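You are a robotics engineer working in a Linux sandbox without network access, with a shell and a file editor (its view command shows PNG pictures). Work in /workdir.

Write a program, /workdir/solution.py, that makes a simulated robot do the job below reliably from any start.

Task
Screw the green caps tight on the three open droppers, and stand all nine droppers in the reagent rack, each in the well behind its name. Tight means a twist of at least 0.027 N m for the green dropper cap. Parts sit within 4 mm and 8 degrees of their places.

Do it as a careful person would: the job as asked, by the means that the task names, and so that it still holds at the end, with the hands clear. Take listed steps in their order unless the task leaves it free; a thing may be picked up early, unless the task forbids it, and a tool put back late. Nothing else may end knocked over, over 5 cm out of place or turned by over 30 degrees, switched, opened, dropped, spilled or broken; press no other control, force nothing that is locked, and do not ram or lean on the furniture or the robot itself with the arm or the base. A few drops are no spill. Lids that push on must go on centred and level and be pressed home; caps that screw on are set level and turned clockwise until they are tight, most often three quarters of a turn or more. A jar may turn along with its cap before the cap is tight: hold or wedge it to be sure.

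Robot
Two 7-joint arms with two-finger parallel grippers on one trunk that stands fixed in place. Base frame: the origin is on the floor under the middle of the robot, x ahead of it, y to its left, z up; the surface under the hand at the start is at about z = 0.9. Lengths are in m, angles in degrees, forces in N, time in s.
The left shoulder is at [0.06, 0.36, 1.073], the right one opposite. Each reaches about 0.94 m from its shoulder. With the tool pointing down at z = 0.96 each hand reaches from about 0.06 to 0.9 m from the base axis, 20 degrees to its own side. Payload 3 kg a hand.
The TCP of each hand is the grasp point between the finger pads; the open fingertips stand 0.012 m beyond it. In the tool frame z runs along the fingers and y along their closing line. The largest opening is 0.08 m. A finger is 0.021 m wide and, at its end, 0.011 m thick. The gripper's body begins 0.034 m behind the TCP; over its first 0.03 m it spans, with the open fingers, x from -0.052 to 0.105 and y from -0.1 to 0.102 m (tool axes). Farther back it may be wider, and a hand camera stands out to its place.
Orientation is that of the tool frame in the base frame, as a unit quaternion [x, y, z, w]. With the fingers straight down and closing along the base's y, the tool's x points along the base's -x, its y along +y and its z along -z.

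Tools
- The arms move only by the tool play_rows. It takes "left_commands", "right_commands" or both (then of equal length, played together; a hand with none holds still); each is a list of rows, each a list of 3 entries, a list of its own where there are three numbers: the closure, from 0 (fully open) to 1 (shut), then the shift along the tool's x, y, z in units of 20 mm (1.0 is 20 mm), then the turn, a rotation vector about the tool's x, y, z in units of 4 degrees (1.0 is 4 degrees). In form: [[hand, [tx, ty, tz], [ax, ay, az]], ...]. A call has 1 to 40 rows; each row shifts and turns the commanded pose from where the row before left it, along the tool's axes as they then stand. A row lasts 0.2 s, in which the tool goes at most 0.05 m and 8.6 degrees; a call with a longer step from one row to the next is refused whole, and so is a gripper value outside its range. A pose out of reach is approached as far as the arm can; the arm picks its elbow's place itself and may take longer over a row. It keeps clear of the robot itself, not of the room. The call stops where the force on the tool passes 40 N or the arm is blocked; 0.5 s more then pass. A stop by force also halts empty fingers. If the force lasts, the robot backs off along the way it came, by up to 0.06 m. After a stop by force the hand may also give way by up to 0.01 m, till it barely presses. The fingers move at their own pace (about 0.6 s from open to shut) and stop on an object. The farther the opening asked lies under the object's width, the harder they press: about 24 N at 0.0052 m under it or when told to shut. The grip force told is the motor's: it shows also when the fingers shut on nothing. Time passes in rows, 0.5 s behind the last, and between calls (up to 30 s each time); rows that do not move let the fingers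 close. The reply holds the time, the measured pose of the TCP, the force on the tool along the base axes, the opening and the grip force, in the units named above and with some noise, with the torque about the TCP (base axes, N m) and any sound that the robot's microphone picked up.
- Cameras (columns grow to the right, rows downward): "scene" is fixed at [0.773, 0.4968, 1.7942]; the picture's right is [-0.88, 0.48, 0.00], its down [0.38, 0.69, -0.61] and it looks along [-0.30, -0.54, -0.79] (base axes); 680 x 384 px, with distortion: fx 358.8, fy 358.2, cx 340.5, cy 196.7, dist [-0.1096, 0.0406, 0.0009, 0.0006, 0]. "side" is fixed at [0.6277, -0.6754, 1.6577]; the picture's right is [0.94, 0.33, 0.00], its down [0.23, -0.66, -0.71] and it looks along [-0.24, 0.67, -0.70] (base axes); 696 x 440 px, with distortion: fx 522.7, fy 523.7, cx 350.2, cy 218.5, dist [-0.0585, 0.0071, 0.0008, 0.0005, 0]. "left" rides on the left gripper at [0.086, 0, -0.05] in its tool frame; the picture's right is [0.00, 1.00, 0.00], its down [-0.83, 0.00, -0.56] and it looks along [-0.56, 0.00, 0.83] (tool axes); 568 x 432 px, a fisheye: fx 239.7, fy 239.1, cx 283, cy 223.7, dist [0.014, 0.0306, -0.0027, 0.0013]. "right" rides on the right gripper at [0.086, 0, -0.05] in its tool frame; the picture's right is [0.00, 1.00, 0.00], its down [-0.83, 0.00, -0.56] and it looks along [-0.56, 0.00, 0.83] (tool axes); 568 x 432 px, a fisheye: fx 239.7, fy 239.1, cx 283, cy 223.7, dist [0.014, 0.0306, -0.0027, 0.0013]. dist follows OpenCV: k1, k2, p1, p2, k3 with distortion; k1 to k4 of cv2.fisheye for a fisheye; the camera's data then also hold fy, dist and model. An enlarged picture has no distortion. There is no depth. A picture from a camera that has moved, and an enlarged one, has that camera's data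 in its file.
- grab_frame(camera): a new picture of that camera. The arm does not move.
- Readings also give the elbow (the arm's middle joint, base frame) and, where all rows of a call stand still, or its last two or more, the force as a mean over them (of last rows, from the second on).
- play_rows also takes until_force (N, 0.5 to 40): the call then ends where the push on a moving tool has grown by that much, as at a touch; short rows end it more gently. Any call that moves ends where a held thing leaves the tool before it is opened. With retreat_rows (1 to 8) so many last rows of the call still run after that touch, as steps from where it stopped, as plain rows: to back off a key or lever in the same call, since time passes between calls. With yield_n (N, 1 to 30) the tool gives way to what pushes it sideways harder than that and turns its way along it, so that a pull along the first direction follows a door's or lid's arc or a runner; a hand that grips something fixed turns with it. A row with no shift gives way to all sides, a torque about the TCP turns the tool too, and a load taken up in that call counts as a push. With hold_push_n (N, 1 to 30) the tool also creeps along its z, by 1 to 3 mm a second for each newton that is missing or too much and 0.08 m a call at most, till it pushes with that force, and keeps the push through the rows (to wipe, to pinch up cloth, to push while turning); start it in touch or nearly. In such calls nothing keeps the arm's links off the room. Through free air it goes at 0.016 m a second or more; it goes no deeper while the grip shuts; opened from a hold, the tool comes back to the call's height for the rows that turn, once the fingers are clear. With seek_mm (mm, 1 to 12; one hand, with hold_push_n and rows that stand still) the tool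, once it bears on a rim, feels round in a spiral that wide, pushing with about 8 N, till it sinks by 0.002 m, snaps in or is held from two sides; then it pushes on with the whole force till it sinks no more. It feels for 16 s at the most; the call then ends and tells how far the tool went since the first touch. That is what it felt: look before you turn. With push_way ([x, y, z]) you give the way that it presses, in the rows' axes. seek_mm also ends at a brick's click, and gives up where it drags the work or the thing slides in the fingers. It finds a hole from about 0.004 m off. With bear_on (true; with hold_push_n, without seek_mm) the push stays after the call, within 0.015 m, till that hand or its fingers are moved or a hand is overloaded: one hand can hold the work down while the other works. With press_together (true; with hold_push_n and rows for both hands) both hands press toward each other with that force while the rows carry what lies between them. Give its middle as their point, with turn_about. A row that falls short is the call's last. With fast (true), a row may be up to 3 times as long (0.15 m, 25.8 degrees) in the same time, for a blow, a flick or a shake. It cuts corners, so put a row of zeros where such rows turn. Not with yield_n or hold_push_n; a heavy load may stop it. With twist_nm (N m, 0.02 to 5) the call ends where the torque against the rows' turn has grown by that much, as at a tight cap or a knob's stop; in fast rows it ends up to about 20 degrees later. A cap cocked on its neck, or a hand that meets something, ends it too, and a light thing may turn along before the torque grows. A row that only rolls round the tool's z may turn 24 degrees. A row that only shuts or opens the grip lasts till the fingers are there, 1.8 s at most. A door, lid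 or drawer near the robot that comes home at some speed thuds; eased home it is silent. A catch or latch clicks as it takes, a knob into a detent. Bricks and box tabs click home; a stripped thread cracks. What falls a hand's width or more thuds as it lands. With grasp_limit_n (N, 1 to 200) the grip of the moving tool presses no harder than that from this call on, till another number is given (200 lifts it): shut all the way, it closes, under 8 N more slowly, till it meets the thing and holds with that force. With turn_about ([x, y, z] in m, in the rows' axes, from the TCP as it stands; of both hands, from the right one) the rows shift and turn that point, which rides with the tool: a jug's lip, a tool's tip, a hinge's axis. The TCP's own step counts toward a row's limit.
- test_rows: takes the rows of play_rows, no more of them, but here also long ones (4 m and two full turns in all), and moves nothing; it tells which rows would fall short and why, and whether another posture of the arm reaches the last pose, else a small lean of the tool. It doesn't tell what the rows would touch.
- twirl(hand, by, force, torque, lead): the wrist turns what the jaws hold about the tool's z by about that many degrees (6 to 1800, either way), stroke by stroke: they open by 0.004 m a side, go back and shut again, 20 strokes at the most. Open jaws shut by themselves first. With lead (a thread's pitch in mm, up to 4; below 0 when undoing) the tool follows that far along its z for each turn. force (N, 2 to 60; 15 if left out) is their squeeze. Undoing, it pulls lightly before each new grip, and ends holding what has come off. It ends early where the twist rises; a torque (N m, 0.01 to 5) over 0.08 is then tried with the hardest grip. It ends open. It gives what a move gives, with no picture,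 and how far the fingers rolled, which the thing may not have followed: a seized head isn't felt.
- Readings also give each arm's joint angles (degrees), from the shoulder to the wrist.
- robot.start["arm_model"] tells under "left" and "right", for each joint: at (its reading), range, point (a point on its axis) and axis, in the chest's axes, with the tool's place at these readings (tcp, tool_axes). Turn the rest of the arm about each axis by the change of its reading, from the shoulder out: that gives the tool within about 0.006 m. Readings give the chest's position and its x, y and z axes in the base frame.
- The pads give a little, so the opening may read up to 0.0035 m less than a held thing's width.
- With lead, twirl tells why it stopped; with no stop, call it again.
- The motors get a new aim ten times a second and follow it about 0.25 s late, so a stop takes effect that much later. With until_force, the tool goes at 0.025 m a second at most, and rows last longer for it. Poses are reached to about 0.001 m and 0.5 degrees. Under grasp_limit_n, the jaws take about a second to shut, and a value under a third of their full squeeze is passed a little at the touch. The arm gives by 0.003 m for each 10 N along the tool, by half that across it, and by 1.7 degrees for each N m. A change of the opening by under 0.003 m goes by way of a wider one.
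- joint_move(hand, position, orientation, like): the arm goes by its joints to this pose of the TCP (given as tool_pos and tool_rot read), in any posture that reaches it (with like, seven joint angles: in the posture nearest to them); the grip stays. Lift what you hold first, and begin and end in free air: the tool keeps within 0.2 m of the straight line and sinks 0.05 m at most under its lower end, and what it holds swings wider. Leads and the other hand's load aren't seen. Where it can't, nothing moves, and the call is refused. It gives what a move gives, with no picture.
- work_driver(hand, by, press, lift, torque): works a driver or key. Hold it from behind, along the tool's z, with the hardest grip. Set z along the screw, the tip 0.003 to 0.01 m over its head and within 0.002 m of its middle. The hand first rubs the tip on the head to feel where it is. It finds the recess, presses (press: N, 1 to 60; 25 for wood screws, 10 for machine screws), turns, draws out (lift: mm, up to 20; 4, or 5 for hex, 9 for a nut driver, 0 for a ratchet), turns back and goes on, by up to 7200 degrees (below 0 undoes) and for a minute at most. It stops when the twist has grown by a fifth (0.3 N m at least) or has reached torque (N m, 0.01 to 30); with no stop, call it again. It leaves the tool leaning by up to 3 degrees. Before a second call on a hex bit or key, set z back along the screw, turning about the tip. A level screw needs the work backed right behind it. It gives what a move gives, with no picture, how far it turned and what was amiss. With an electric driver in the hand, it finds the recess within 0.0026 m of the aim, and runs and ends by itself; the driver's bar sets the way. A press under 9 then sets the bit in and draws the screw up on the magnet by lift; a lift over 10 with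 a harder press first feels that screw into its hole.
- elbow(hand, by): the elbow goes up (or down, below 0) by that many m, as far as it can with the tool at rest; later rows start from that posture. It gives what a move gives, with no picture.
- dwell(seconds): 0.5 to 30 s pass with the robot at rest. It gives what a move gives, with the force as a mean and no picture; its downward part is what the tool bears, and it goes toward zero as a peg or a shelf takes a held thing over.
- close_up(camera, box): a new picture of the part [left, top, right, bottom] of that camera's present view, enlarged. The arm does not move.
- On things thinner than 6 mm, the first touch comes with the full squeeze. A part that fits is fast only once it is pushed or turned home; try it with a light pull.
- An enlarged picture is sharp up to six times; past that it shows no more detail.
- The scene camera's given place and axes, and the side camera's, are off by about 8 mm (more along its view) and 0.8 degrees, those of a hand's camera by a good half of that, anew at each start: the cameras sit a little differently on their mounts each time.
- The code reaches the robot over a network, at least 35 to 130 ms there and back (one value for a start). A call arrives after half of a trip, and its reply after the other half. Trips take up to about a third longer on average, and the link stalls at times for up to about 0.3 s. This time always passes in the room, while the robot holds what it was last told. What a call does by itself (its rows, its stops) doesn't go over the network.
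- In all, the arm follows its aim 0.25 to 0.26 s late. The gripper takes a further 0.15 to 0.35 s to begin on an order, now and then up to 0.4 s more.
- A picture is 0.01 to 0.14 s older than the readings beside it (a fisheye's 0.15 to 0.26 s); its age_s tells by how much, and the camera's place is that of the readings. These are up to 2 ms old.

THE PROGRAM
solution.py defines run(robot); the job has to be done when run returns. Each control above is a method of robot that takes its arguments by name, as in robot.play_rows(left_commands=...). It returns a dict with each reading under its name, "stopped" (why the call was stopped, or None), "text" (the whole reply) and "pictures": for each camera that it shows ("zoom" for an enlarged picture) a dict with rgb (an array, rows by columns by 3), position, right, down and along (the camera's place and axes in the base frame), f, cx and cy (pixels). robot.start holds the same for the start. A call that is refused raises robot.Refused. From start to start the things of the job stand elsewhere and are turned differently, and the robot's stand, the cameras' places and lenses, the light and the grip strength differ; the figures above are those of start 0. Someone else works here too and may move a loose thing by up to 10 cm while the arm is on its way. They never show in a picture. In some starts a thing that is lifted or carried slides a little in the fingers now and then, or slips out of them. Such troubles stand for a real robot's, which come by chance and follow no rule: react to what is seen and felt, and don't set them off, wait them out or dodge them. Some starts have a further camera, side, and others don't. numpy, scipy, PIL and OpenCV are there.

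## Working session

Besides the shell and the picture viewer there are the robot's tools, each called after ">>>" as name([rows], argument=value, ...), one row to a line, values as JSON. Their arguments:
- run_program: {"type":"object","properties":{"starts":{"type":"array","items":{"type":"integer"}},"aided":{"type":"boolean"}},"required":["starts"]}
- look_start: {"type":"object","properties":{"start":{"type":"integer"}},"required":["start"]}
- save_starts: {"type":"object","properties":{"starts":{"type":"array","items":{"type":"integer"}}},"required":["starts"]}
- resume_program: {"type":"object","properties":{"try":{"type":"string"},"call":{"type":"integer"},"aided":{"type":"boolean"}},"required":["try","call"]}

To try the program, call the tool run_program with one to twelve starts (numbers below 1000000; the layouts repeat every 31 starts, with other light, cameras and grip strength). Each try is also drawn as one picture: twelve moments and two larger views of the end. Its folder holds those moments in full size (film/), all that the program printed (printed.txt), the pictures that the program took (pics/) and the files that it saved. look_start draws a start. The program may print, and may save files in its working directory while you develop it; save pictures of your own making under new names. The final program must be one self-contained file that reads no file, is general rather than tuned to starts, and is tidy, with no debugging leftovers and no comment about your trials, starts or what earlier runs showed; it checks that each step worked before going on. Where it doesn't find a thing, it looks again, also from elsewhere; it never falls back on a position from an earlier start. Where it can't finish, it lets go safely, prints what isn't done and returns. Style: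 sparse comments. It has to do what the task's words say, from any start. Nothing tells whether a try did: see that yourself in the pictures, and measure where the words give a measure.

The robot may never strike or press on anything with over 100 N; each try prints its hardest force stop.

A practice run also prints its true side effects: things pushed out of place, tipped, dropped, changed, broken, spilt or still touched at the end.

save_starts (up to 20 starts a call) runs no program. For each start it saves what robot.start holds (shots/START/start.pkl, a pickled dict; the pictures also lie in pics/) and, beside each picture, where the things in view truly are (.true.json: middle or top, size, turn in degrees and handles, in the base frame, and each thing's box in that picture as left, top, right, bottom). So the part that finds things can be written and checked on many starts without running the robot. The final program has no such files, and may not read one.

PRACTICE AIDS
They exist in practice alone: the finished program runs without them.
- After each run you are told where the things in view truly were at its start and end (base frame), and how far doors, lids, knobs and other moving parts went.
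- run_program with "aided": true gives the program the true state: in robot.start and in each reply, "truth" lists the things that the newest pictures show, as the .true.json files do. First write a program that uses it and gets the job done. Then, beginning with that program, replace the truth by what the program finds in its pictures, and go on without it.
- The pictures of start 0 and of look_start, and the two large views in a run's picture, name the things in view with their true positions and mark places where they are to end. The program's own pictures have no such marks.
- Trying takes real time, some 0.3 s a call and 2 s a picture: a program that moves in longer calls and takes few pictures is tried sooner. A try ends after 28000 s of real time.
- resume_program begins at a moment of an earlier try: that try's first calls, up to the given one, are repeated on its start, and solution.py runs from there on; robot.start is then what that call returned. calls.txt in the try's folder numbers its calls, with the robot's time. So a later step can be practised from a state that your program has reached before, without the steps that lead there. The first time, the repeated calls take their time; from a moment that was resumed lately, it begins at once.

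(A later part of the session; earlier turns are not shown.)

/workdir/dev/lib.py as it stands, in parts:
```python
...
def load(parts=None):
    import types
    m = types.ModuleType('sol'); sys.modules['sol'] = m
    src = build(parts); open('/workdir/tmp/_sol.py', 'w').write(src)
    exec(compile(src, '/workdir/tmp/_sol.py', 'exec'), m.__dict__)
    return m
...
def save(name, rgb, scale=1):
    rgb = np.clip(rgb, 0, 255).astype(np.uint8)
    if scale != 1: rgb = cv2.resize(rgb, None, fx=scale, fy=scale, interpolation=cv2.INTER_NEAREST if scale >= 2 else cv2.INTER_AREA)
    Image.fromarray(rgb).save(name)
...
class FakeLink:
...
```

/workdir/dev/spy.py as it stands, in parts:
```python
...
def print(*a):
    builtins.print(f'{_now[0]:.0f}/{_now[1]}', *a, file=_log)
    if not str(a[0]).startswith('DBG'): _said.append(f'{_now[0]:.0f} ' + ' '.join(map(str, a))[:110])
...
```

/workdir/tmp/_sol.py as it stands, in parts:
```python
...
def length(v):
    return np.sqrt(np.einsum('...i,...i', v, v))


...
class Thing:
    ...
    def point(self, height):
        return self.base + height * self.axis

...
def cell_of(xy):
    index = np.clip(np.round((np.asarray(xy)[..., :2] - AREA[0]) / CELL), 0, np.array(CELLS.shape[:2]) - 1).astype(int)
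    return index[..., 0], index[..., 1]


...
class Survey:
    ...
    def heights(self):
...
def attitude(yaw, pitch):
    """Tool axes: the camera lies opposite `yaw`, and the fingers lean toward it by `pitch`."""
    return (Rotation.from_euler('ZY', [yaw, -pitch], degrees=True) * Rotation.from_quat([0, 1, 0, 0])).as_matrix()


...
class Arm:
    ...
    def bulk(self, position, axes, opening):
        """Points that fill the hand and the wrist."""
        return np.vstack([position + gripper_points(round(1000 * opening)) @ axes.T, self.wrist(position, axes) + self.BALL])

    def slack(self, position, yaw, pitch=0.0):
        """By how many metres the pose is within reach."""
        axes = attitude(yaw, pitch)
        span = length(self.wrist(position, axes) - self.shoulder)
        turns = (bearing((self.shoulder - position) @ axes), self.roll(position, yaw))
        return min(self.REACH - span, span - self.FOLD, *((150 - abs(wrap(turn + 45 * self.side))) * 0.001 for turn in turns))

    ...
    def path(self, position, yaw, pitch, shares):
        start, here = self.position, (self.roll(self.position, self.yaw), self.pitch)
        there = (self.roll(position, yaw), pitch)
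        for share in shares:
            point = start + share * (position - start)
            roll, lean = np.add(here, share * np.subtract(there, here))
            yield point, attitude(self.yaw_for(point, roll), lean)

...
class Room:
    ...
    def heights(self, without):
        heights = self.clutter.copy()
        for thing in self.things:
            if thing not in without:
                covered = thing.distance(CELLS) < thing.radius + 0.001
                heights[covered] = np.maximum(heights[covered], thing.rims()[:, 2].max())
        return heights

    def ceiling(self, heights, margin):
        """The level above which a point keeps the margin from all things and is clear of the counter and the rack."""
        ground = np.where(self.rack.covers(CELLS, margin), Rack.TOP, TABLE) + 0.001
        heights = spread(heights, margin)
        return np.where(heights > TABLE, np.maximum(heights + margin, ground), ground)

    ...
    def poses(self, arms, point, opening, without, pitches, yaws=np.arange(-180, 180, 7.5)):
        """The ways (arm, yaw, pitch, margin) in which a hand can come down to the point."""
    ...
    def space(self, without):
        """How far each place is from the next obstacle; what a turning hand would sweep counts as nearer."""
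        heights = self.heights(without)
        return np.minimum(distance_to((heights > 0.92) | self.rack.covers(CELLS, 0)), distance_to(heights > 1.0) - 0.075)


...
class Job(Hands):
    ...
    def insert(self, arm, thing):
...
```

```bash
cd /workdir; cat src/p8*.py; cat dev/mk.py dev/spy.py
```

```text
# Where the left hand looks from (x, y, yaw, pitch); the right one's poses are mirrored.
LOOKOUTS = [((0.44, 0.08, 0, 0), (0.44, 0.36, 0, 0)), ((0.46, 0.38, 10, 0), (0.44, 0.08, 0, 0)),
            ((0.64, 0.42, 30, 0), (0.62, 0.08, 70, 10)), ((0.62, 0.08, 70, 0), (0.62, 0.38, 60, 0)),
            ((0.68, 0.08, -10, 0), (0.68, 0.36, -10, 0)), ((0.68, 0.36, -90, 0), (0.68, 0.08, -90, 0)),
            ((0.76, 0.32, -170, -10), (0.74, 0.06, -170, -15)), ((0.74, 0.06, -170, -15), (0.76, 0.32, -170, -10)),
            ((0.54, 0.18, -140, 0), (0.54, 0.28, -140, 0))]
LOOKOUT_HEIGHT = 1.17
PITCHES = (0, -10, -20, -30, -40, 10, 18, 25)
WORKPLACE = np.array([0.46, 0.14])

FINGERS = 0.012


class Hands:
    """Looking, picking up and putting down."""

    def __init__(self, robot):
        self.link = Link(robot)
        self.arms = self.link.arms
        self.room = self.active = self.held = None
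        self.calibrated = False

    def look_around(self, variant):
        """Pictures from all over the counter; each variant takes them from somewhat other places."""
        views, tools = {arm: [] for arm in self.arms}, {arm: [] for arm in self.arms}
        shift, turn = (0.025 * heading(120 * variant) - [0.015, 0], 12 * (-1) ** variant) if variant else (0, 0)
        for arm in self.arms:
            self.rise(arm, LOOKOUT_HEIGHT)
        if self.active:
            self.park(self.active)
        for pair in LOOKOUTS:
            self.link.move({arm: (at(np.add((x, y), shift) * [1, arm.side], LOOKOUT_HEIGHT), (yaw + turn) * arm.side, pitch)
                            for arm, (x, y, yaw, pitch) in zip(self.arms, pair)})
            for arm in self.arms:
                views[arm].append(arm.view())
                tools[arm].append((arm.position, arm.axes))
        self.link.move({arm: self.parking(arm) for arm in self.arms})
        if not self.calibrated:
            for arm in self.arms:
                mount = calibrate(views[arm], tools[arm])
                if mount is None:
                    raise Trouble(f'the {arm.hand} camera could not be calibrated')
                arm.mount = mount
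            self.calibrated = True
        return Survey([view for arm in self.arms for view in views[arm]])

    @staticmethod
    def parking(arm):
        return np.array([0.36, 0.56 * arm.side, 1.24]), 0, 0

    def park(self, arm):
        self.rise(arm, 1.13)
        self.link.move({arm: self.parking(arm)})
        self.active = None

    def rise(self, arm, z):
        """Goes up to z; what is out of reach up there is made up by coming nearer."""
        if arm.position[2] < z - 0.004:
            goal = at(arm.position, z)
            goal[:2] += min(arm.slack(goal, arm.yaw, arm.pitch), 0) * unit((goal - arm.shoulder)[:2]) * (z > 1.12)
            self.link.move({arm: (goal, arm.yaw, arm.pitch)}, step=0.03)

    def hover(self, arm, point, yaw, pitch=0.0):
        """Brings the hand over the point, as low as is safe."""
        if self.active not in (None, arm):
            self.park(self.active)
        self.active = arm
        hang = max(FINGERS, arm.position[2] - self.carried(arm).base[2]) if self.held else FINGERS
        low = max(self.room.safe_height(point, point, hang, [self.held]), point[2])
        way = max(self.room.safe_height(arm.position, point, hang, [self.held]), low)
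        self.rise(arm, way)
        self.link.move({arm: (at(point, way), yaw, pitch)}, step=0.04 if self.held else 0.06)
        if way > low + 0.01:
            self.link.move({arm: (at(point, low), yaw, pitch)}, step=0.03)

    def carried(self, arm):
        """The held thing, brought up to date with the hand's pose."""
        thing = self.held
        offset, axis, side = self.hold
        thing.base, thing.axis, thing.side = arm.position + arm.axes @ offset, arm.axes @ axis, side + arm.yaw
        return thing

    def note_hold(self, arm, thing):
        self.held = thing
        self.hold = (thing.base - arm.position) @ arm.axes, thing.axis @ arm.axes, thing.side - arm.yaw

    def check_grip(self, arm, thing):
        if not -0.005 < arm.width - 2 * thing.grip_radius < 0.005:
            raise Trouble(f'the {thing} is not in the fingers')

    def inspect(self, arm, thing, earlier=()):
        """Finds a thing on the counter again, from close by."""
        view = arm.zoom(thing.point(thing.height / 2), thing.height / 2 + 0.012)
        before = thing.base
        thing.locate([*earlier, view])
        print('DBG inspect', thing, ((thing.base - before) * 1000).round(1), round(thing.score, 2), round(thing.coloured(view), 2))
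        if thing.score < 0.3 or (thing.kind != 'open' and thing.coloured(view) < 0.6):
            raise Trouble(f'the {thing} is no longer there')
        return view

    def inspect_held(self, arm):
        """Finds how the held thing sits in the fingers."""
        thing = self.carried(arm)
        self.check_grip(arm, thing)
        view = arm.zoom(thing.point(thing.height / 2), thing.height / 2 + 0.014)
        closing, before = arm.axes[:, 1], thing.base
        shifts = [0.003 * np.cross(closing, thing.axis), 0.008 * thing.axis, 0.001 * closing]
        thing.base, thing.axis, thing.score = fit([view], thing.shape, thing.base, thing.axis, shifts, [0.15 * closing], thing.grip_height)
        print('DBG held', thing, ((thing.base - before) @ arm.axes * 1000).round(1), np.degrees(thing.axis @ attitude(arm.yaw, 0))[:2].round(1), round(thing.score, 2))
        self.note_hold(arm, thing)

    @staticmethod
    def opening(thing):
        return 2 * thing.grip_radius + 0.012

    def best(self, poses, liking=lambda arm, yaw, pitch: 0):
        """The roomiest pose; of equals, the most upright and the least trouble."""
        def merit(pose):
            arm, yaw, pitch, room = pose
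            return min(room, 0.012) - 0.0001 * abs(pitch) - 0.002 * bool(pitch) + 0.0005 * (arm is self.active) + liking(*pose[:3])
        return max(poses, key=merit) if poses else None

    def grasp_for(self, thing, arms, pitches=PITCHES, without=()):
        poses = self.room.poses(arms, thing.point(thing.grip_height), self.opening(thing), thing.grip_height, [thing, *without], pitches)
        return self.best(poses, lambda arm, yaw, pitch: -4e-6 * abs(arm.roll(thing.base, yaw) - arm.roll(arm.position, arm.yaw)))

    def grasp(self, thing, pose):
        arm, yaw, pitch, room = pose
        print('DBG grasp', thing, arm.hand, yaw, pitch, round(room, 4), self.link.reading['time_s'])
        self.hover(arm, thing.point(thing.height + 0.025), yaw, pitch)
        arm.open_to(self.opening(thing))
        self.inspect(arm, thing)
        grip = thing.point(thing.grip_height)
        arm.settle(at(grip, arm.position[2]), yaw, pitch)
        for z in (grip[2] + 0.024, grip[2]):
            if arm.lower(z):
                raise Trouble(f'the hand met something over the {thing}')
            arm.settle(at(grip, z), yaw, pitch, 0.0015)
        arm.open_to(0)
        self.check_grip(arm, thing)
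        thing.base = thing.base + arm.axes[:, 1] * ((arm.position - grip) @ arm.axes[:, 1])
        self.note_hold(arm, thing)
        return arm

    def tool_for(self, arm, base, yaw):
        """The TCP's place and pitch that stand the held thing upright on `base`."""
        offset, axis, _ = self.hold
        pitch = np.degrees(np.arctan2(-axis[0], -axis[2]))
        return base - attitude(yaw, pitch) @ offset, pitch

    def bring(self, arm, base, yaw):
        """Carries the held thing over the place."""
        point, pitch = self.tool_for(arm, base, yaw)
        self.hover(arm, point, yaw, pitch)
        self.inspect_held(arm)

    def align(self, arm, base, yaw, tolerance=0.001):
        """Lowers the held thing through free air till it hangs at `base`."""
        point, pitch = self.tool_for(arm, base, yaw)
        if arm.position[2] > point[2] + 0.003:
            arm.settle(at(point, arm.position[2]), yaw, pitch)
            if arm.lower(point[2]):
                raise Trouble(f'the {self.held} met something')
        arm.settle(point, yaw, pitch, tolerance)

    def yaw_at(self, arm, base, liking):
        """The best yaw for setting the held thing down there."""
        thing = self.held
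        pitch = self.tool_for(arm, base, 0)[1]
        poses = self.room.poses([arm], base + thing.grip_height * UP, self.opening(thing), thing.grip_height, [thing], [pitch], 0.0)
        if not poses:
            raise Trouble(f'there is no room to set down the {thing}')
        return self.best(poses, lambda arm, yaw, pitch: -2e-5 * abs(wrap(yaw - liking)))[1]

    def release(self, arm):
        thing = self.carried(arm)
        thing.axis = UP
        self.held = None
        arm.open_to(self.opening(thing))
        self.rise(arm, thing.point(thing.height + 0.025)[2])

    def reach_both(self, xy):
        return np.min([0.205 - abs(length(xy - arm.shoulder[:2]) - 0.53) for arm in self.arms], 0)

    def free_spot(self, near, gap, thing):
        """The nearest bare place that both hands reach from straight above."""
        free = self.room.free_cells(gap, [thing]) & (self.reach_both(CELLS) > 0.005)
        if not free.any():
            raise Trouble(f'there is no free place for the {thing}')
        spots = CELLS[free]
        costs = length(spots - near[:2]) + 2 * np.maximum(self.room.edge + 0.15 - spots[:, 0], 0)
        return at(spots[np.argmin(costs)], TABLE)

    def set_down(self, arm, spot):
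        thing = self.held
        swing = wrap(arm.yaw_for(spot, 0) - arm.yaw_for(arm.position, 0))
        yaw = self.yaw_at(arm, spot, arm.yaw + swing)
        self.bring(arm, spot, yaw)
        self.align(arm, spot + 0.006 * UP, yaw)
        touched = arm.lower(arm.position[2] - 0.014, 0.001, 2.5)
        print('DBG set down', touched, self.carried(arm).base.round(4))
        if not touched:
            raise Trouble(f'the {thing} does not stand on the counter')
        self.release(arm)
        thing.base[2] = TABLE

    def relocate(self, thing, near=WORKPLACE, gap=0.07, pose=None):
        pose = pose or self.grasp_for(thing, self.arms)
        if not pose:
            raise Trouble(f'no hand gets at the {thing}')
        spot = self.free_spot(near, gap, thing)
        self.set_down(self.grasp(thing, pose), spot)


class Job(Hands):
    def __init__(self, robot):
        super().__init__(robot)
        self.rack = None
        self.racked, self.aimed = {}, set()
        self.things, self.unsure = [], False

    def survey(self, variant):
        survey = self.look_around(variant)
        rack = survey.rack()
        if rack is None:
            raise Trouble('the rack is not to be seen')
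        rack.names = self.rack and self.rack.names
        self.rack, self.racked = rack, {}
        for name in self.aimed:
            print('DBG hole', name, round(survey.hole_depth(rack.well(name)), 2))
            if survey.hole_depth(rack.well(name)) < 0.35:
                self.racked[name] = Thing('capped', NAMES[name], at(rack.well(name), WELL_FLOOR))
                survey.explain(self.racked[name])
        known, self.things = self.things, survey.things(self.racked)
        for thing in self.things:
            thing.tight = thing.colour != 'green' or not self.unsure
            for old in known:
                if (old.kind, old.colour) == (thing.kind, thing.colour) and length(old.base - thing.base) < 0.004:
                    thing.name, thing.tight = old.name, old.tight

        self.room = Room(survey, rack, self.things + list(self.racked.values()))
        if not rack.names:
            self.read_rack()

    def read_rack(self):
        rack = self.rack
        arm = min(self.arms, key=lambda arm: length(arm.shoulder[:2] - rack.centre))
        self.hover(arm, rack.points(np.array([0.05, 0])) + 0.16 * UP, wrap(rack.angle))
        scores = np.array([rack.read(arm.zoom(rack.points(well + Rack.LABEL), 0.033), index) for index, well in enumerate(Rack.WELLS)])
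        wells, names = linear_sum_assignment(-scores)
        print('DBG rack', names, scores[wells, names].round(2), np.sort(scores)[:, -2].round(2))
        if scores[wells, names].min() < 0.4:
            raise Trouble('the names on the rack cannot be read')
        rack.names = [list(NAMES)[index] for index in names]

    def of_kind(self, kind):
        return [thing for thing in self.things if thing.kind == kind]

    def forget(self, thing):
        self.things.remove(thing)
        self.room.things.remove(thing)

    def in_way(self, thing):
        """A dropper that keeps the hands from the thing."""
        others = sorted((other for other in self.things if other is not thing and other.kind != 'cap'),
                        key=lambda other: other.distance(thing.base[:2]))
        for count in range(1, min(len(others), 5) + 1):
            if self.grasp_for(thing, self.arms, without=others[:count]):
                return others[count - 1]
        raise Trouble(f'no hand gets at the {thing}')

    def take_cap(self, bottle):
        """Picks up a cap from straight above; one that only a leaning hand gets at is brought nearer first."""
        for _ in range(8):
            options = {self.grasp_for(cap, self.arms): cap for cap in self.of_kind('cap')}
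            pose = self.best([pose for pose in options if pose])
            if not pose:
                self.relocate(self.in_way(options[None]))
            elif pose[2]:
                self.relocate(options[pose], bottle.base, 0.06, pose)
            else:
                return self.grasp(options[pose], pose)
        raise Trouble('no hand gets at a cap')

    def seat(self, arm, bottle):
        """Sets the held cap on the bottle's neck; one that lands on the neck's rim is lifted and set anew."""
        yaw = arm.yaw_for(bottle.base, -45 * arm.side + 145)
        for _ in range(3):
            self.bring(arm, bottle.point(0.097), yaw - 90)
            views = [self.inspect(arm, bottle)]
            self.bring(arm, bottle.point(0.097), yaw)
            self.inspect(arm, bottle, views)
            for miss in (0, 0.0008, -0.0008):
                self.align(arm, bottle.point(0.0715) + at(miss * heading(yaw), 0), yaw, 0.0003)
                before = self.carried(arm).base - bottle.base
                touched = arm.lower(arm.position[2] - 0.016, 0.001, 3.0)
                rim = self.carried(arm).base - bottle.base
                print('DBG seat', touched, (before * 1000).round(1), (rim * 1000).round(1), arm.read('wrist_force'))
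                if touched and rim[2] < 0.0645:
                    return
                arm.shift(UP * (0.0715 - rim[2]))
        raise Trouble(f'the cap does not go onto the {bottle}')

    def twist(self, arm, degrees, step, push):
        """Turns clockwise while pressing the bottle onto the counter; tells how far, and whether it met the tight stop."""
        start = arm.roll(arm.position, arm.yaw)
        count = min(int(degrees / step), 36)
        centre = [*self.hold[0][:2], 0.0]
        reply = arm.play([arm.row()] * 4 + [arm.row(turn=(0, 0, step))] * count, hold_push_n=push, twist_nm=0.04, turn_about=centre)
        turned = start - arm.roll(arm.position, arm.yaw)
        print('DBG twist', round(turned), reply['stopped'], arm.position.round(4), arm.read('wrist_force'), arm.read('wrist_torque'))
        return turned, bool(reply['stopped'])

    def regrip(self, arm, bottle):
        yaw = arm.yaw_for(bottle.base, -45 * arm.side + 100)
        axis = arm.position + arm.axes @ [*self.hold[0][:2], 0]
        grip = at(axis, bottle.point(bottle.grip_height)[2])
        arm.open_to(self.opening(bottle))
        self.link.move({arm: (grip, yaw, 0)})
        arm.settle(grip, yaw, 0, 0.0005)
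        arm.open_to(0)
        self.check_grip(arm, bottle)
        self.hold = np.zeros(3), self.hold[1], 0

    def tighten(self, arm, bottle):
        total, stops = 0, 0
        while total < 1100:
            left = arm.roll(arm.position, arm.yaw) + 45 * arm.side + 148
            if left < 40:
                self.regrip(arm, bottle)
                continue
            turned, stopped = self.twist(arm, left, 7 if total < 100 else 4, 13 if total < 500 else 20)
            total += max(turned, 10)
            stops = (stops if turned < 25 else 0) + 1 if stopped else 0
            if stops == 2:
                break
        arm.open_to(self.opening(bottle))
        self.rise(arm, bottle.point(bottle.height + 0.025)[2])
        view = self.inspect(arm, bottle)
        body = fit([view], BODY, bottle.base, UP, [(0.002, 0, 0), (0, 0.002, 0)])[0]
        gap = fit([view], cap_shape(RIM_HEIGHT), body, UP, [0.005 * UP, 0.001 * arm.axes[:, 1]])[0][2] - body[2]
        print('DBG tight', total, stops, round(gap * 1000, 1))
        if stops < 2:
            raise Trouble(f'the cap of the {bottle} does not get tight')
        bottle.tight = True
        self.unsure = not all(thing.tight for thing in self.of_kind('capped'))

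    def cap_all(self):
        for bottle in self.of_kind('capped'):
            if not bottle.tight:
                self.clear_for_turning(bottle)
                arm = self.grasp(bottle, self.grasp_for(bottle, self.arms, [0]))
                self.held = None
                self.tighten(arm, bottle)
        bottles = sorted(self.of_kind('open'), key=lambda thing: thing.base[0])
        for bottle in bottles:
            self.clear_for_turning(bottle)
        for bottle in bottles[:len(self.of_kind('cap'))]:
            arm = self.take_cap(bottle)
            self.seat(arm, bottle)
            self.forget(self.held)
            self.held, self.unsure, bottle.tight = None, True, False
            bottle.become('capped')
            self.tighten(arm, bottle)

    def clear_for_turning(self, bottle):
        if not self.room.free_cells(0.055, [bottle])[cell_of(bottle.base)] or self.reach_both(bottle.base[:2]) < 0:
            self.relocate(bottle)

    def identify(self, thing):
        """Reads the dropper's name, going round it as far as needed."""
        given = set(self.racked) | {other.name for other in self.things}
        names = [name for name in NAMES if NAMES[name] == thing.colour and name not in given]
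        if len(names) == 1:
            thing.name = names[0]
        views, tried = [], []
        while not thing.name and len(views) < 5:
            options = []
            for side in thing.side + np.arange(-180, 180, 10):
                point = at(thing.base[:2] + 0.025 * heading(side), 1.025)
                cost = abs(wrap(side - thing.side)) + sum(max(0, 90 - 3 * abs(wrap(side - old))) + 60 * (abs(wrap(side - old)) < 60) * (len(views) > 1) for old in tried)
                options += [(cost + 25 * (arm is not self.arms[1]), index, side, point) for index, arm in enumerate(self.arms)
                            if arm.slack(point + 0.02 * UP, side + 180) > 0.004]
            if not options:
                return
            _, index, side, point = min(options, key=lambda option: option[0])
            self.hover(self.arms[index], point, side + 180)
            views.append(self.inspect(self.arms[index], thing))
            tried.append(side)
            name = thing.read(views[-1], [name for name in NAMES if NAMES[name] == thing.colour])
            thing.name = name if name in names else None
            side, band = thing.label_side(views)
            print('DBG side', thing.side, tried[-1], side, round(band, 3))
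            thing.side = side if band > 0.03 else thing.side + 120

    def insert(self, arm, thing):
        rack = self.rack
        yaw = self.yaw_at(arm, at(rack.well(thing.name), WELL_FLOOR), rack.angle)
        self.bring(arm, rack.well(thing.name), yaw)
        before = rack.well(thing.name)
        score = rack.register([arm.view()], 0.0007, 0.007, np.arange(-2, 2.1, 0.5))
        print('DBG register', round(score, 2), ((rack.well(thing.name) - before) * 1000).round(1), yaw)
        if score < 0.4:
            raise Trouble('the rack is not where it was')
        self.aimed.add(thing.name)
        self.align(arm, rack.well(thing.name) + 0.005 * UP, yaw, 0.0006)
        touched = arm.lower(arm.position[2] - 0.04, 0.002, 5.0)
        print('DBG insert', touched, ((self.carried(arm).base - at(rack.well(thing.name), TABLE)) * 1000).round(1), arm.read('wrist_force'))
        if self.carried(arm).base[2] > WELL_FLOOR + 0.012:
            reply = arm.play([arm.row()] * 3, hold_push_n=4, seek_mm=3)
            print('DBG seek', reply['stopped'], ((self.carried(arm).base - at(rack.well(thing.name), TABLE)) * 1000).round(1), arm.read('wrist_force'))
        if self.carried(arm).base[2] > WELL_FLOOR + 0.012:
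            raise Trouble(f'the {thing} does not go into its well')
        self.release(arm)
        self.things.remove(thing)
        self.racked[thing.name] = thing

    def rack_all(self):
        arm = min(self.arms, key=lambda arm: length(arm.shoulder[:2] - self.rack.centre))
        for thing in sorted(self.of_kind('capped'), key=lambda thing: thing.base[0]):
            if self.grasp_for(thing, [arm], [0]):
                self.identify(thing)
            pose = thing.name and self.grasp_for(thing, [arm], [0])
            if not pose:
                self.relocate(thing)
                self.identify(thing)
                pose = self.grasp_for(thing, [arm], [0])
            if not (thing.name and pose):
                raise Trouble(f'the {thing} cannot be told or taken')
            self.insert(self.grasp(thing, pose), thing)

    def make_safe(self):
        """Sets down what is held, and leaves the hands open."""
        arm = self.active
        if self.held:
            try:
                self.check_grip(arm, self.held)
                self.set_down(arm, self.free_spot(WORKPLACE, 0.07, self.held))
            except Trouble as trouble:
                print(trouble)
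        self.held = None
        if arm:
            arm.open_to(0.036)

    def undone(self):
        return [name for name in NAMES if name not in self.racked]


def run(robot):
    job = Job(robot)
    for attempt in range(5):
        try:
            job.survey(attempt)
            if not job.undone():
                print('All nine droppers stand in the rack.')
                return
            job.cap_all()
            if not job.of_kind('open'):
                job.rack_all()
        except Trouble as trouble:
            print('Trouble:', trouble)
            job.make_safe()
    print('Not done:', job.undone())
import sys
sys.path.insert(0,'/workdir/dev')
from lib import build
parts=sys.argv[1].split(',') if sys.argv[1]!='all' else None
src=build(parts)
for f in sys.argv[2:]: src+='\n\n'+open(f).read()
open('/workdir/solution.py','w').write(src)
compile(src,'solution.py','exec')
import json, pickle, time, builtins
_run = run
_log = open('log.txt', 'w', buffering=1)
_now = [0.0, 0]
def print(*a):
    builtins.print(f'{_now[0]:.0f}/{_now[1]}', *a, file=_log)
    if not str(a[0]).startswith('DBG'): _said.append(f'{_now[0]:.0f} ' + ' '.join(map(str, a))[:110])
_said = []
def run(robot):
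    seen = []
    call = Link.call
    def spy(self, name, **a):
        _now[1] += 1
        r = call(self, name, **a)
        _now[0] = self.reading['time_s']
        if r.get('truth'): seen.append((_now[1], _now[0], r['truth']))
        if 'heard' in r.get('text', ''): print('DBG', [l for l in r['text'].splitlines() if 'heard' in l], self.arms[0].position.round(3), self.arms[1].position.round(3))
        if r.get('stopped') and 'left the tool' in r['stopped']: print('DBG left', a.get('until_force'), self.arms[0].position.round(3), self.arms[1].position.round(3))
        return r
    Link.call = spy
    survey = Job.survey
    def logged(self, variant):
        print('DBG survey begins', variant)
        try: survey(self, variant)
        finally: pickle.dump({a.hand: a.mount for a in self.arms}, open('mount.pkl', 'wb'))
        print('DBG survey', list(self.racked), [f'{t} {t.score:.2f}' for t in self.things])
    Job.survey = logged
    t0 = time.time()
    try: _run(robot)
    finally:
        json.dump(seen, open('truth.json', 'w'))
        builtins.print('\n'.join(_said[-4:]), '| real', round(time.time() - t0), 'cpu', round(time.process_time()))
```

```bash
cd /workdir; cat dev/lib.py | head -90; cat dev/cache3.py; cat dev/t31.py; grep -h "DBG twist" runs/016*/*/log.txt 2>/dev/null | sed 's/.*DBG twist [0-9-]* //; s/\[.*//' | sort | uniq -c | sort -rn | head -5; ls runs | tail -3; cat dev/lg.sh
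```

```text
import glob, json, os, sys, pickle, time
import numpy as np, cv2
from PIL import Image
def build(parts=None):
    files = sorted(glob.glob('/workdir/src/p*.py'))
    if parts: files = [f for f in files if os.path.basename(f)[:2] in parts]
    return ''.join(open(f).read() for f in files)
def load(parts=None):
    import types
    m = types.ModuleType('sol'); sys.modules['sol'] = m
    src = build(parts); open('/workdir/tmp/_sol.py', 'w').write(src)
    exec(compile(src, '/workdir/tmp/_sol.py', 'exec'), m.__dict__)
    return m
def pic(path):
    d = json.load(open(path.replace('.png', '.json')))
    d['rgb'] = np.array(Image.open(path).convert('RGB'))
    return d
def save(name, rgb, scale=1):
    rgb = np.clip(rgb, 0, 255).astype(np.uint8)
    if scale != 1: rgb = cv2.resize(rgb, None, fx=scale, fy=scale, interpolation=cv2.INTER_NEAREST if scale >= 2 else cv2.INTER_AREA)
    Image.fromarray(rgb).save(name)
def survey(S, st):
    run = '011' if st in (1, 3, 12, 15) else '012'
    M = pickle.load(open('/workdir/tmp/mounts.pkl', 'rb'))
    V = [S.View(pic(f), M[st, h]) for h in S.HANDS for f in sorted(glob.glob(f'/workdir/runs/{run}_start{st}/pics/*_{h}.png'))[1:]]
    T = json.load(open(f'/workdir/runs/{run}_start{st}/truth.json'))
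    return V, T
SETS = (0, 1, 3, 5, 9, 12, 15, 18, 22, 27)
SETS14 = (2,4,6,7,8,10,11,13,14,16,17)
def survey14(S, st):
    d = f'/workdir/runs/014_start{st}'
    M = pickle.load(open(d + '/mount.pkl', 'rb'))
    V = [S.View(pic(f), M[h]) for h in S.HANDS for f in sorted(glob.glob(f'{d}/pics/*_{h}.png'))[1:10]]
    return V, json.load(open(d + '/truth.json'))
def anysurvey(S, st):
    return survey14(S, st) if st in SETS14 else survey(S, st)
class FakeLink:
    def __init__(s, S):
        start = pickle.load(open(sorted(glob.glob('/workdir/shots/*/start.pkl'))[0], 'rb'))
        class R: pass
        s.robot = R(); s.robot.start = start; s.reading = start
        s.arms = [S.Arm(s, h) for h in S.HANDS]
def callpics(d):
    """call number -> picture file"""
    calls = [l.split() for l in open(d + '/calls.txt') if l[0].isdigit()]
    nums = [int(c[0]) for c in calls if c[-1] in ('close_up', 'grab_frame')]
    fs = sorted((f for f in glob.glob(d + '/pics/*.png') if int(os.path.basename(f).split('_')[0]) > 0), key=lambda f: int(os.path.basename(f).split('_')[0]))
    assert len(nums) == len(fs), (len(nums), len(fs))
    return dict(zip(nums, fs))
def runsurveys(S, d):
    """the surveys of a run: list of (views, truth things by the end of that survey)"""
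    P = callpics(d); M = pickle.load(open(d + '/mount.pkl', 'rb'))
    T = json.load(open(d + '/truth.json')) if os.path.exists(d + '/truth.json') else []
    out = []
    for l in open(d + '/log.txt'):
        if 'survey begins' in l:
            c0 = int(l.split()[0].split('/')[1])
            cs = [c for c in sorted(P) if c > c0][:18]
            if len(cs) < 18 or any('zoom' in P[c] for c in cs): continue
            V = [S.View(pic(P[c]), M[h]) for h in S.HANDS for c in cs if P[c].endswith(f'_{h}.png')]
            things = {}
            for c, t, th in T:
                if c0 < c <= cs[-1]:
                    for q in th:
                        if not any(q['name'] == o['name'] and np.linalg.norm(np.subtract(q['centre'], o['centre'])) < 0.003 for o in things.values()): things[len(things)] = q
            out.append((V, list(things.values())))
    return out
import sys; sys.path.insert(0,'/workdir/dev')
from lib import *
from t45 import report
import t45
S=t45.S
out={}
for key in sys.argv[2:]:
    if ':' in key:
        run,st,k=key.split(':'); V,T=runsurveys(S,f'/workdir/runs/{run}_start{st}')[int(k)]
    else: V,T=anysurvey(S,int(key))
    sv=S.Survey(V); rack=sv.rack(); things=sv.things(rack,[],np.zeros(S.CELLS.shape[:2],bool)); room=S.Room(sv,rack,things)
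    print(key,len(things),flush=True)
    if ':' not in key and isinstance(T[0],dict): report(things,T)
    out[key]=(room,T,np.clip(np.exp(sv.plan)*110,0,255).astype(np.uint8))
pickle.dump(out,open(sys.argv[1],'wb'))
import sys; sys.path.insert(0,'/workdir/dev')
from lib import *
S=load(); L=FakeLink(S)
R={**pickle.load(open('tmp/roomsA.pkl','rb')),**pickle.load(open('tmp/roomsB.pkl','rb'))}
for st,(room,T,plan) in sorted(R.items()):
    o=[]
    for cap in [t for t in room.things if t.kind=='cap']:
        s=f'({cap.base[0]:.2f},{cap.base[1]:.2f})'
        for without in ([cap]+[t for t in room.things if t.kind=='open'], list(room.things)):
            P=room.poses(L.arms,cap.point(0.023),0.033,0.023,without,S.PITCHES,-0.02)
            if P:
                p=max(P,key=lambda p:min(p[3],0.012)-1e-4*abs(p[2])); s+=f' {p[0].hand[0]}{p[2]}/{p[3]*1000:.0f}'
            else: s+=' none'
        o.append(s)
    print(st,' | '.join(o))
017_start6
017_start7
017_start8
#!/bin/bash
# lg.sh run start from to
awk -F/ -v a=${3:-0} -v b=${4:-99999} '$1>=a && $1<=b' runs/$1_start$2/log.txt | sed 's/DBG //; s/stopped in row/row/; s/; the commanded pose is now the measured one//; s/(left hand): the torque grew by the amount asked/TQ/;s/(right hand): the torque grew by the amount asked/TQ/; s/ dropper at / /g; s/green /g./g' | cut -c1-${5:-170}
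```

```bash
cd /workdir; ls runs | sed 's/_start.*//' | uniq -c | tail -5; grep -h "DBG twist" runs/01[56]*/log.txt | sed -E 's/.*DBG twist [0-9-]* //; s/\[.*//; s/[0-9.]+/N/g' | sort | uniq -c | sort -rn | head -5
cat > dev/t31.py <<'E'
import sys; sys.path.insert(0,'/workdir/dev')
from lib import *
S=load(['p0','p1','p2','p3','p4','p5','p6','p7']); L=FakeLink(S)
R={**pickle.load(open('tmp/roomsA.pkl','rb')),**pickle.load(open('tmp/roomsB.pkl','rb'))}
P0=(0,-10,-20,-30,-40,-50,10,18,25)
for st,(room,T,plan) in sorted(R.items()):
    o=[];t0=time.time()
    for cap in [t for t in room.things if t.kind=='cap']:
        s=f'({cap.base[0]:.2f},{cap.base[1]:.2f})'
        for without in ([cap], list(room.things)):
            P=room.poses(L.arms,cap.point(0.023),0.033,without,P0)
            if P:
                p=max(P,key=lambda p:min(p[3],0.008)-1e-4*abs(p[2])); s+=f' {p[0].hand[0]}{p[2]}/{p[3]*1000:.0f}'; break
            else: s+=' none'
        o.append(s)
    for b in [t for t in room.things if t.kind=='open']:
        c=S.cell_of(b.base)
        s=f'B({b.base[0]:.2f},{b.base[1]:.2f}) {room.space([b])[c]*1000:.0f} {room.bare[c]*1000:.0f} '+''.join(a.hand[0] for a in L.arms if abs(S.length(b.base[:2]-a.shoulder[:2])-0.53)<0.205)
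        for h,op in ((0.05,0.039),(0.071,0.026)):
            P=room.poses(L.arms,b.point(h),op,[b],P0)
            if P: p=max(P,key=lambda p:min(p[3],0.008)-1e-4*abs(p[2])); s+=f' {p[2]}/{p[3]*1000:.0f}'; break
            else: s+=' none'
        o.append(s)
    print(st,'|'.join(o).replace('0.','.'))
E
python3 dev/t31.py
```

```text
      3 013
     11 014
      2 015
     10 016
      6 017
     54 None 
     44 stopped in row N (left hand): the torque grew by the amount asked; the commanded pose is now the measured one 
      8 stopped in row N (right hand): the torque grew by the amount asked; the commanded pose is now the measured one 
0 (.78,.20) l0/8|(.73,.11) l0/12|(.81,.10) l10/8|B(.65,.18) 84 0 l 0/8|B(.78,.03) 26 71  -10/12|B(.66,.28) 82 0 l 0/12
016:16:0 (.87,.20) l25/4|(.88,.13) none none|(.82,.14) none l-10/12|B(.78,.18) 54 22  0/12|B(.69,.26) 101 0 l 0/12|B(.69,.10) 89 0 l 0/12
016:16:3 (.88,.13) l-30/2|B(.46,.14) 70 78 lr 0/12
016:16:4 (.88,.13) none none|B(.46,.14) 70 78 lr 0/12
1 (.83,.13) l-10/8|(.73,.28) l0/12|(.68,.00) none l0/12|B(.73,.09) 80 18 l 0/12|B(.74,.18) 66 32 l 0/12|B(.61,.01) 54 35 lr -20/8
10 (.80,.24) l0/12|(.80,.28) l0/8|(.81,.11) none l10/12|B(.67,.28) 70 0 l 0/8|B(.64,.36) 70 0 l 0/8|B(.64,.11) 68 36 l 0/8
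11 (.72,.29) l0/12|(.76,.17) l0/12|(.79,.04) l18/8|B(.65,.18) 50 0 l 0/8|B(.64,.26) 69 0 l 0/12|B(.66,.12) 50 0 l 0/8
12 (.75,.22) l0/12|(.78,.09) l0/6|(.79,.32) l0/8|B(.65,.28) 67 0 l 0/8|B(.69,.11) 45 36 l 0/8|B(.64,.36) 67 0 l 0/8
13 (.83,.10) none l10/8|(.84,.17) none l-10/12|(.85,.27) l10/8|B(.70,.23) 86 0 l 0/12|B(.79,.18) 42 29  0/12|B(.69,.13) 84 0 l 0/12
14 (.80,.26) l0/12|(.86,.33) l18/8|(.76,.10) l-20/2|B(.70,.28) 66 0 l 0/12|B(.57,.45) 18 33 l 0/12|B(.69,.20) 68 0 l 0/12
15 (.77,.16) l0/12|(.75,.08) l0/12|(.71,-.06) l0/6|B(.65,.13) 46 0 l 0/8|B(.54,.29) 77 22 l 0/8|B(.66,.07) 46 0 lr 0/8
16 (.87,.20) l25/4|(.88,.13) l-30/6|(.82,.14) none l-10/12|B(.78,.18) 54 22  0/12|B(.69,.26) 101 0 l 0/12|B(.69,.10) 89 0 l 0/12
17 (.79,.21) l0/8|(.82,.08) l-10/12|(.73,.14) l0/12|B(.65,.13) 68 0 l 0/8|B(.64,.21) 66 0 l 0/8|B(.62,.03) 80 0 lr 0/12
18 (.83,-.05) r18/6|(.82,.06) l18/12|(.73,-.02) l0/12|B(.65,.08) 70 0 l 0/8|B(.63,.17) 78 0 l 0/8|B(.64,-.00) 68 0 lr 0/8
2 (.64,.35) l0/12|(.76,.06) l18/8|(.82,.13) l-10/8|B(.65,.18) 69 0 l 0/8|B(.76,.18) 46 54 l 0/12|B(.64,.10) 69 0 l 0/8
22 (.83,-.06) none r18/12|(.79,.14) l0/12|(.86,.07) l-20/12|B(.70,.13) 66 0 l 0/8|B(.69,.05) 68 0 l 0/12|B(.69,.21) 68 0 l 0/8
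27 (.79,.23) l0/12|(.85,-.04) r-30/12|(.79,.11) l0/12|B(.72,.13) 63 14 l 0/12|B(.61,.31) 42 39 l -10/8|B(.69,.05) 74 0 l 0/12
3 (.76,.15) l0/12|(.77,.23) l0/8|(.77,.00) l-10/8|B(.67,.18) 66 0 l 0/8|B(.64,.26) 66 0 l 0/12|B(.64,.10) 70 0 l 0/12
4 (.82,.03) none l18/8|(.79,.18) l0/12|(.73,.13) l0/12|B(.65,.18) 67 0 l 0/8|B(.74,.02) 61 34  0/12|B(.64,.26) 67 0 l 0/8
5 (.83,.19) l10/8|(.78,.13) l0/12|(.76,.02) l0/6|B(.67,.18) 67 0 l 0/8|B(.53,.35) 77 30 l 0/8|B(.64,.10) 67 0 l 0/12
6 (.82,.14) l-10/12|(.76,.22) l0/8|(.82,.04) l18/8|B(.64,.20) 50 0 l 0/8|B(.65,.12) 67 0 l 0/8|B(.64,.26) 50 0 l 0/8
7 (.81,.19) l10/12|(.76,.11) l0/12|(.74,.04) l0/8|B(.65,.18) 72 0 l 0/8|B(.64,.26) 72 0 l 0/8|B(.65,.09) 76 0 l 0/12
8 (.78,-.11) r0/12|(.74,.20) l0/12|(.75,-.06) r0/12|B(.65,.07) 40 0 l 0/8|B(.64,.16) 75 0 l 0/12|B(.65,.02) 42 0 lr 0/8
9 (.88,.03) none l-50/2|(.79,.13) none l0/12|(.79,.00) r18/8|B(.71,.15) 72 0 l 0/12|B(.68,-.08) 46 31 r -30/8|B(.78,.08) 40 28  0/8
```

```bash
cd /workdir; cat > dev/t50.py <<'E'
import sys; sys.path.insert(0,'/workdir/dev')
from lib import *
S=load(['p0','p1','p2','p3','p4','p5','p6','p7']); L=FakeLink(S)
R={**pickle.load(open('tmp/roomsA.pkl','rb')),**pickle.load(open('tmp/roomsB.pkl','rb'))}
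tiles=[]
for st,xy in (('9',(0.88,0.03)),('016:16:0',(0.88,0.13)),('016:16:4',(0.88,0.13))):
    room,T,plan=R[st]
    cap=min(room.things,key=lambda t:S.length(t.base[:2]-xy))
    h=room.heights(room.things); ce=room.ceiling(h,0.002)
    print(st,cap)
    for arm in L.arms:
      for pitch in (-60,-50,-40,-30,-20,-10,0,10,18,25,30):
        res=[]
        for yaw in np.arange(-180,180,7.5):
            p=cap.point(0.023); sl=arm.slack(p,yaw,pitch)
            if sl>-0.01:
                pts=arm.bulk(p,S.attitude(yaw,pitch),0.033); d=ce[S.cell_of(pts)]-pts[:,2]; k=np.argmax(d)
                res.append((round(d[k]*1000),yaw,round(sl*1000),pts[k].round(3).tolist()))
        if res: print(' ',arm.hand[0],pitch,len(res),sorted(res)[0])
    i,j=S.cell_of(cap.base)
    sl=(slice(i-90,i+60),slice(j-90,j+90))
    hm=cv2.applyColorMap(np.clip((room.heights([])-0.9)*2000,0,255).astype(np.uint8),cv2.COLORMAP_JET)[...,::-1]
    tiles.append(np.vstack([plan[sl][::-1,::-1],hm[sl][::-1,::-1]]))
save('tmp/a.png',np.hstack(tiles),2)
E
python3 dev/t50.py
```

```text
9 green cap at (0.877, 0.026)
  l -60 9 (8, np.float64(165.0), 22, [0.671, 0.112, 0.893])
  l -50 9 (-1, np.float64(157.5), 15, [0.898, 0.035, 0.923])
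  l -40 9 (1, np.float64(157.5), 15, [0.898, 0.035, 0.921])
  l -30 7 (4, np.float64(165.0), 2, [0.896, 0.038, 0.918])
  l 25 3 (5, np.float64(-15.0), -10, [0.895, 0.038, 0.917])
  l 30 9 (4, np.float64(-15.0), 2, [0.896, 0.038, 0.918])
  r -60 7 (1, np.float64(165.0), -2, [0.813, 0.043, 0.9])
  r -50 8 (-1, np.float64(165.0), -10, [0.896, 0.037, 0.923])
  r -40 6 (17, np.float64(-180.0), -7, [0.892, 0.009, 0.921])
016:16:0 green cap at (0.881, 0.130)
  l -60 11 (9, np.float64(157.5), -4, [0.666, 0.188, 0.892])
  l -50 10 (-6, np.float64(157.5), 2, [0.877, 0.113, 0.907])
  l -40 11 (6, np.float64(165.0), 16, [0.892, 0.11, 0.921])
  l -30 10 (9, np.float64(172.5), 23, [0.894, 0.111, 0.918])
  l -20 9 (12, np.float64(172.5), 6, [0.893, 0.111, 0.915])
  l 18 9 (12, np.float64(-7.5), 0, [0.892, 0.111, 0.915])
  l 25 13 (10, np.float64(-7.5), 20, [0.893, 0.111, 0.917])
  l 30 15 (9, np.float64(-7.5), 32, [0.894, 0.111, 0.918])
016:16:4 green cap at (0.881, 0.130)
  l -60 11 (12, np.float64(157.5), -4, [0.902, 0.139, 0.926])
  l -50 10 (14, np.float64(165.0), 16, [0.892, 0.11, 0.923])
  l -40 11 (16, np.float64(165.0), 16, [0.892, 0.11, 0.921])
  l -30 10 (20, np.float64(-180.0), 30, [0.896, 0.113, 0.918])
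  l -20 9 (17, np.float64(172.5), 6, [0.893, 0.112, 0.915])
  l 18 9 (17, np.float64(-7.5), 0, [0.892, 0.112, 0.915])
  l 25 13 (21, np.float64(-7.5), 20, [0.893, 0.112, 0.917])
  l 30 15 (20, np.float64(-7.5), 32, [0.894, 0.111, 0.918])
```

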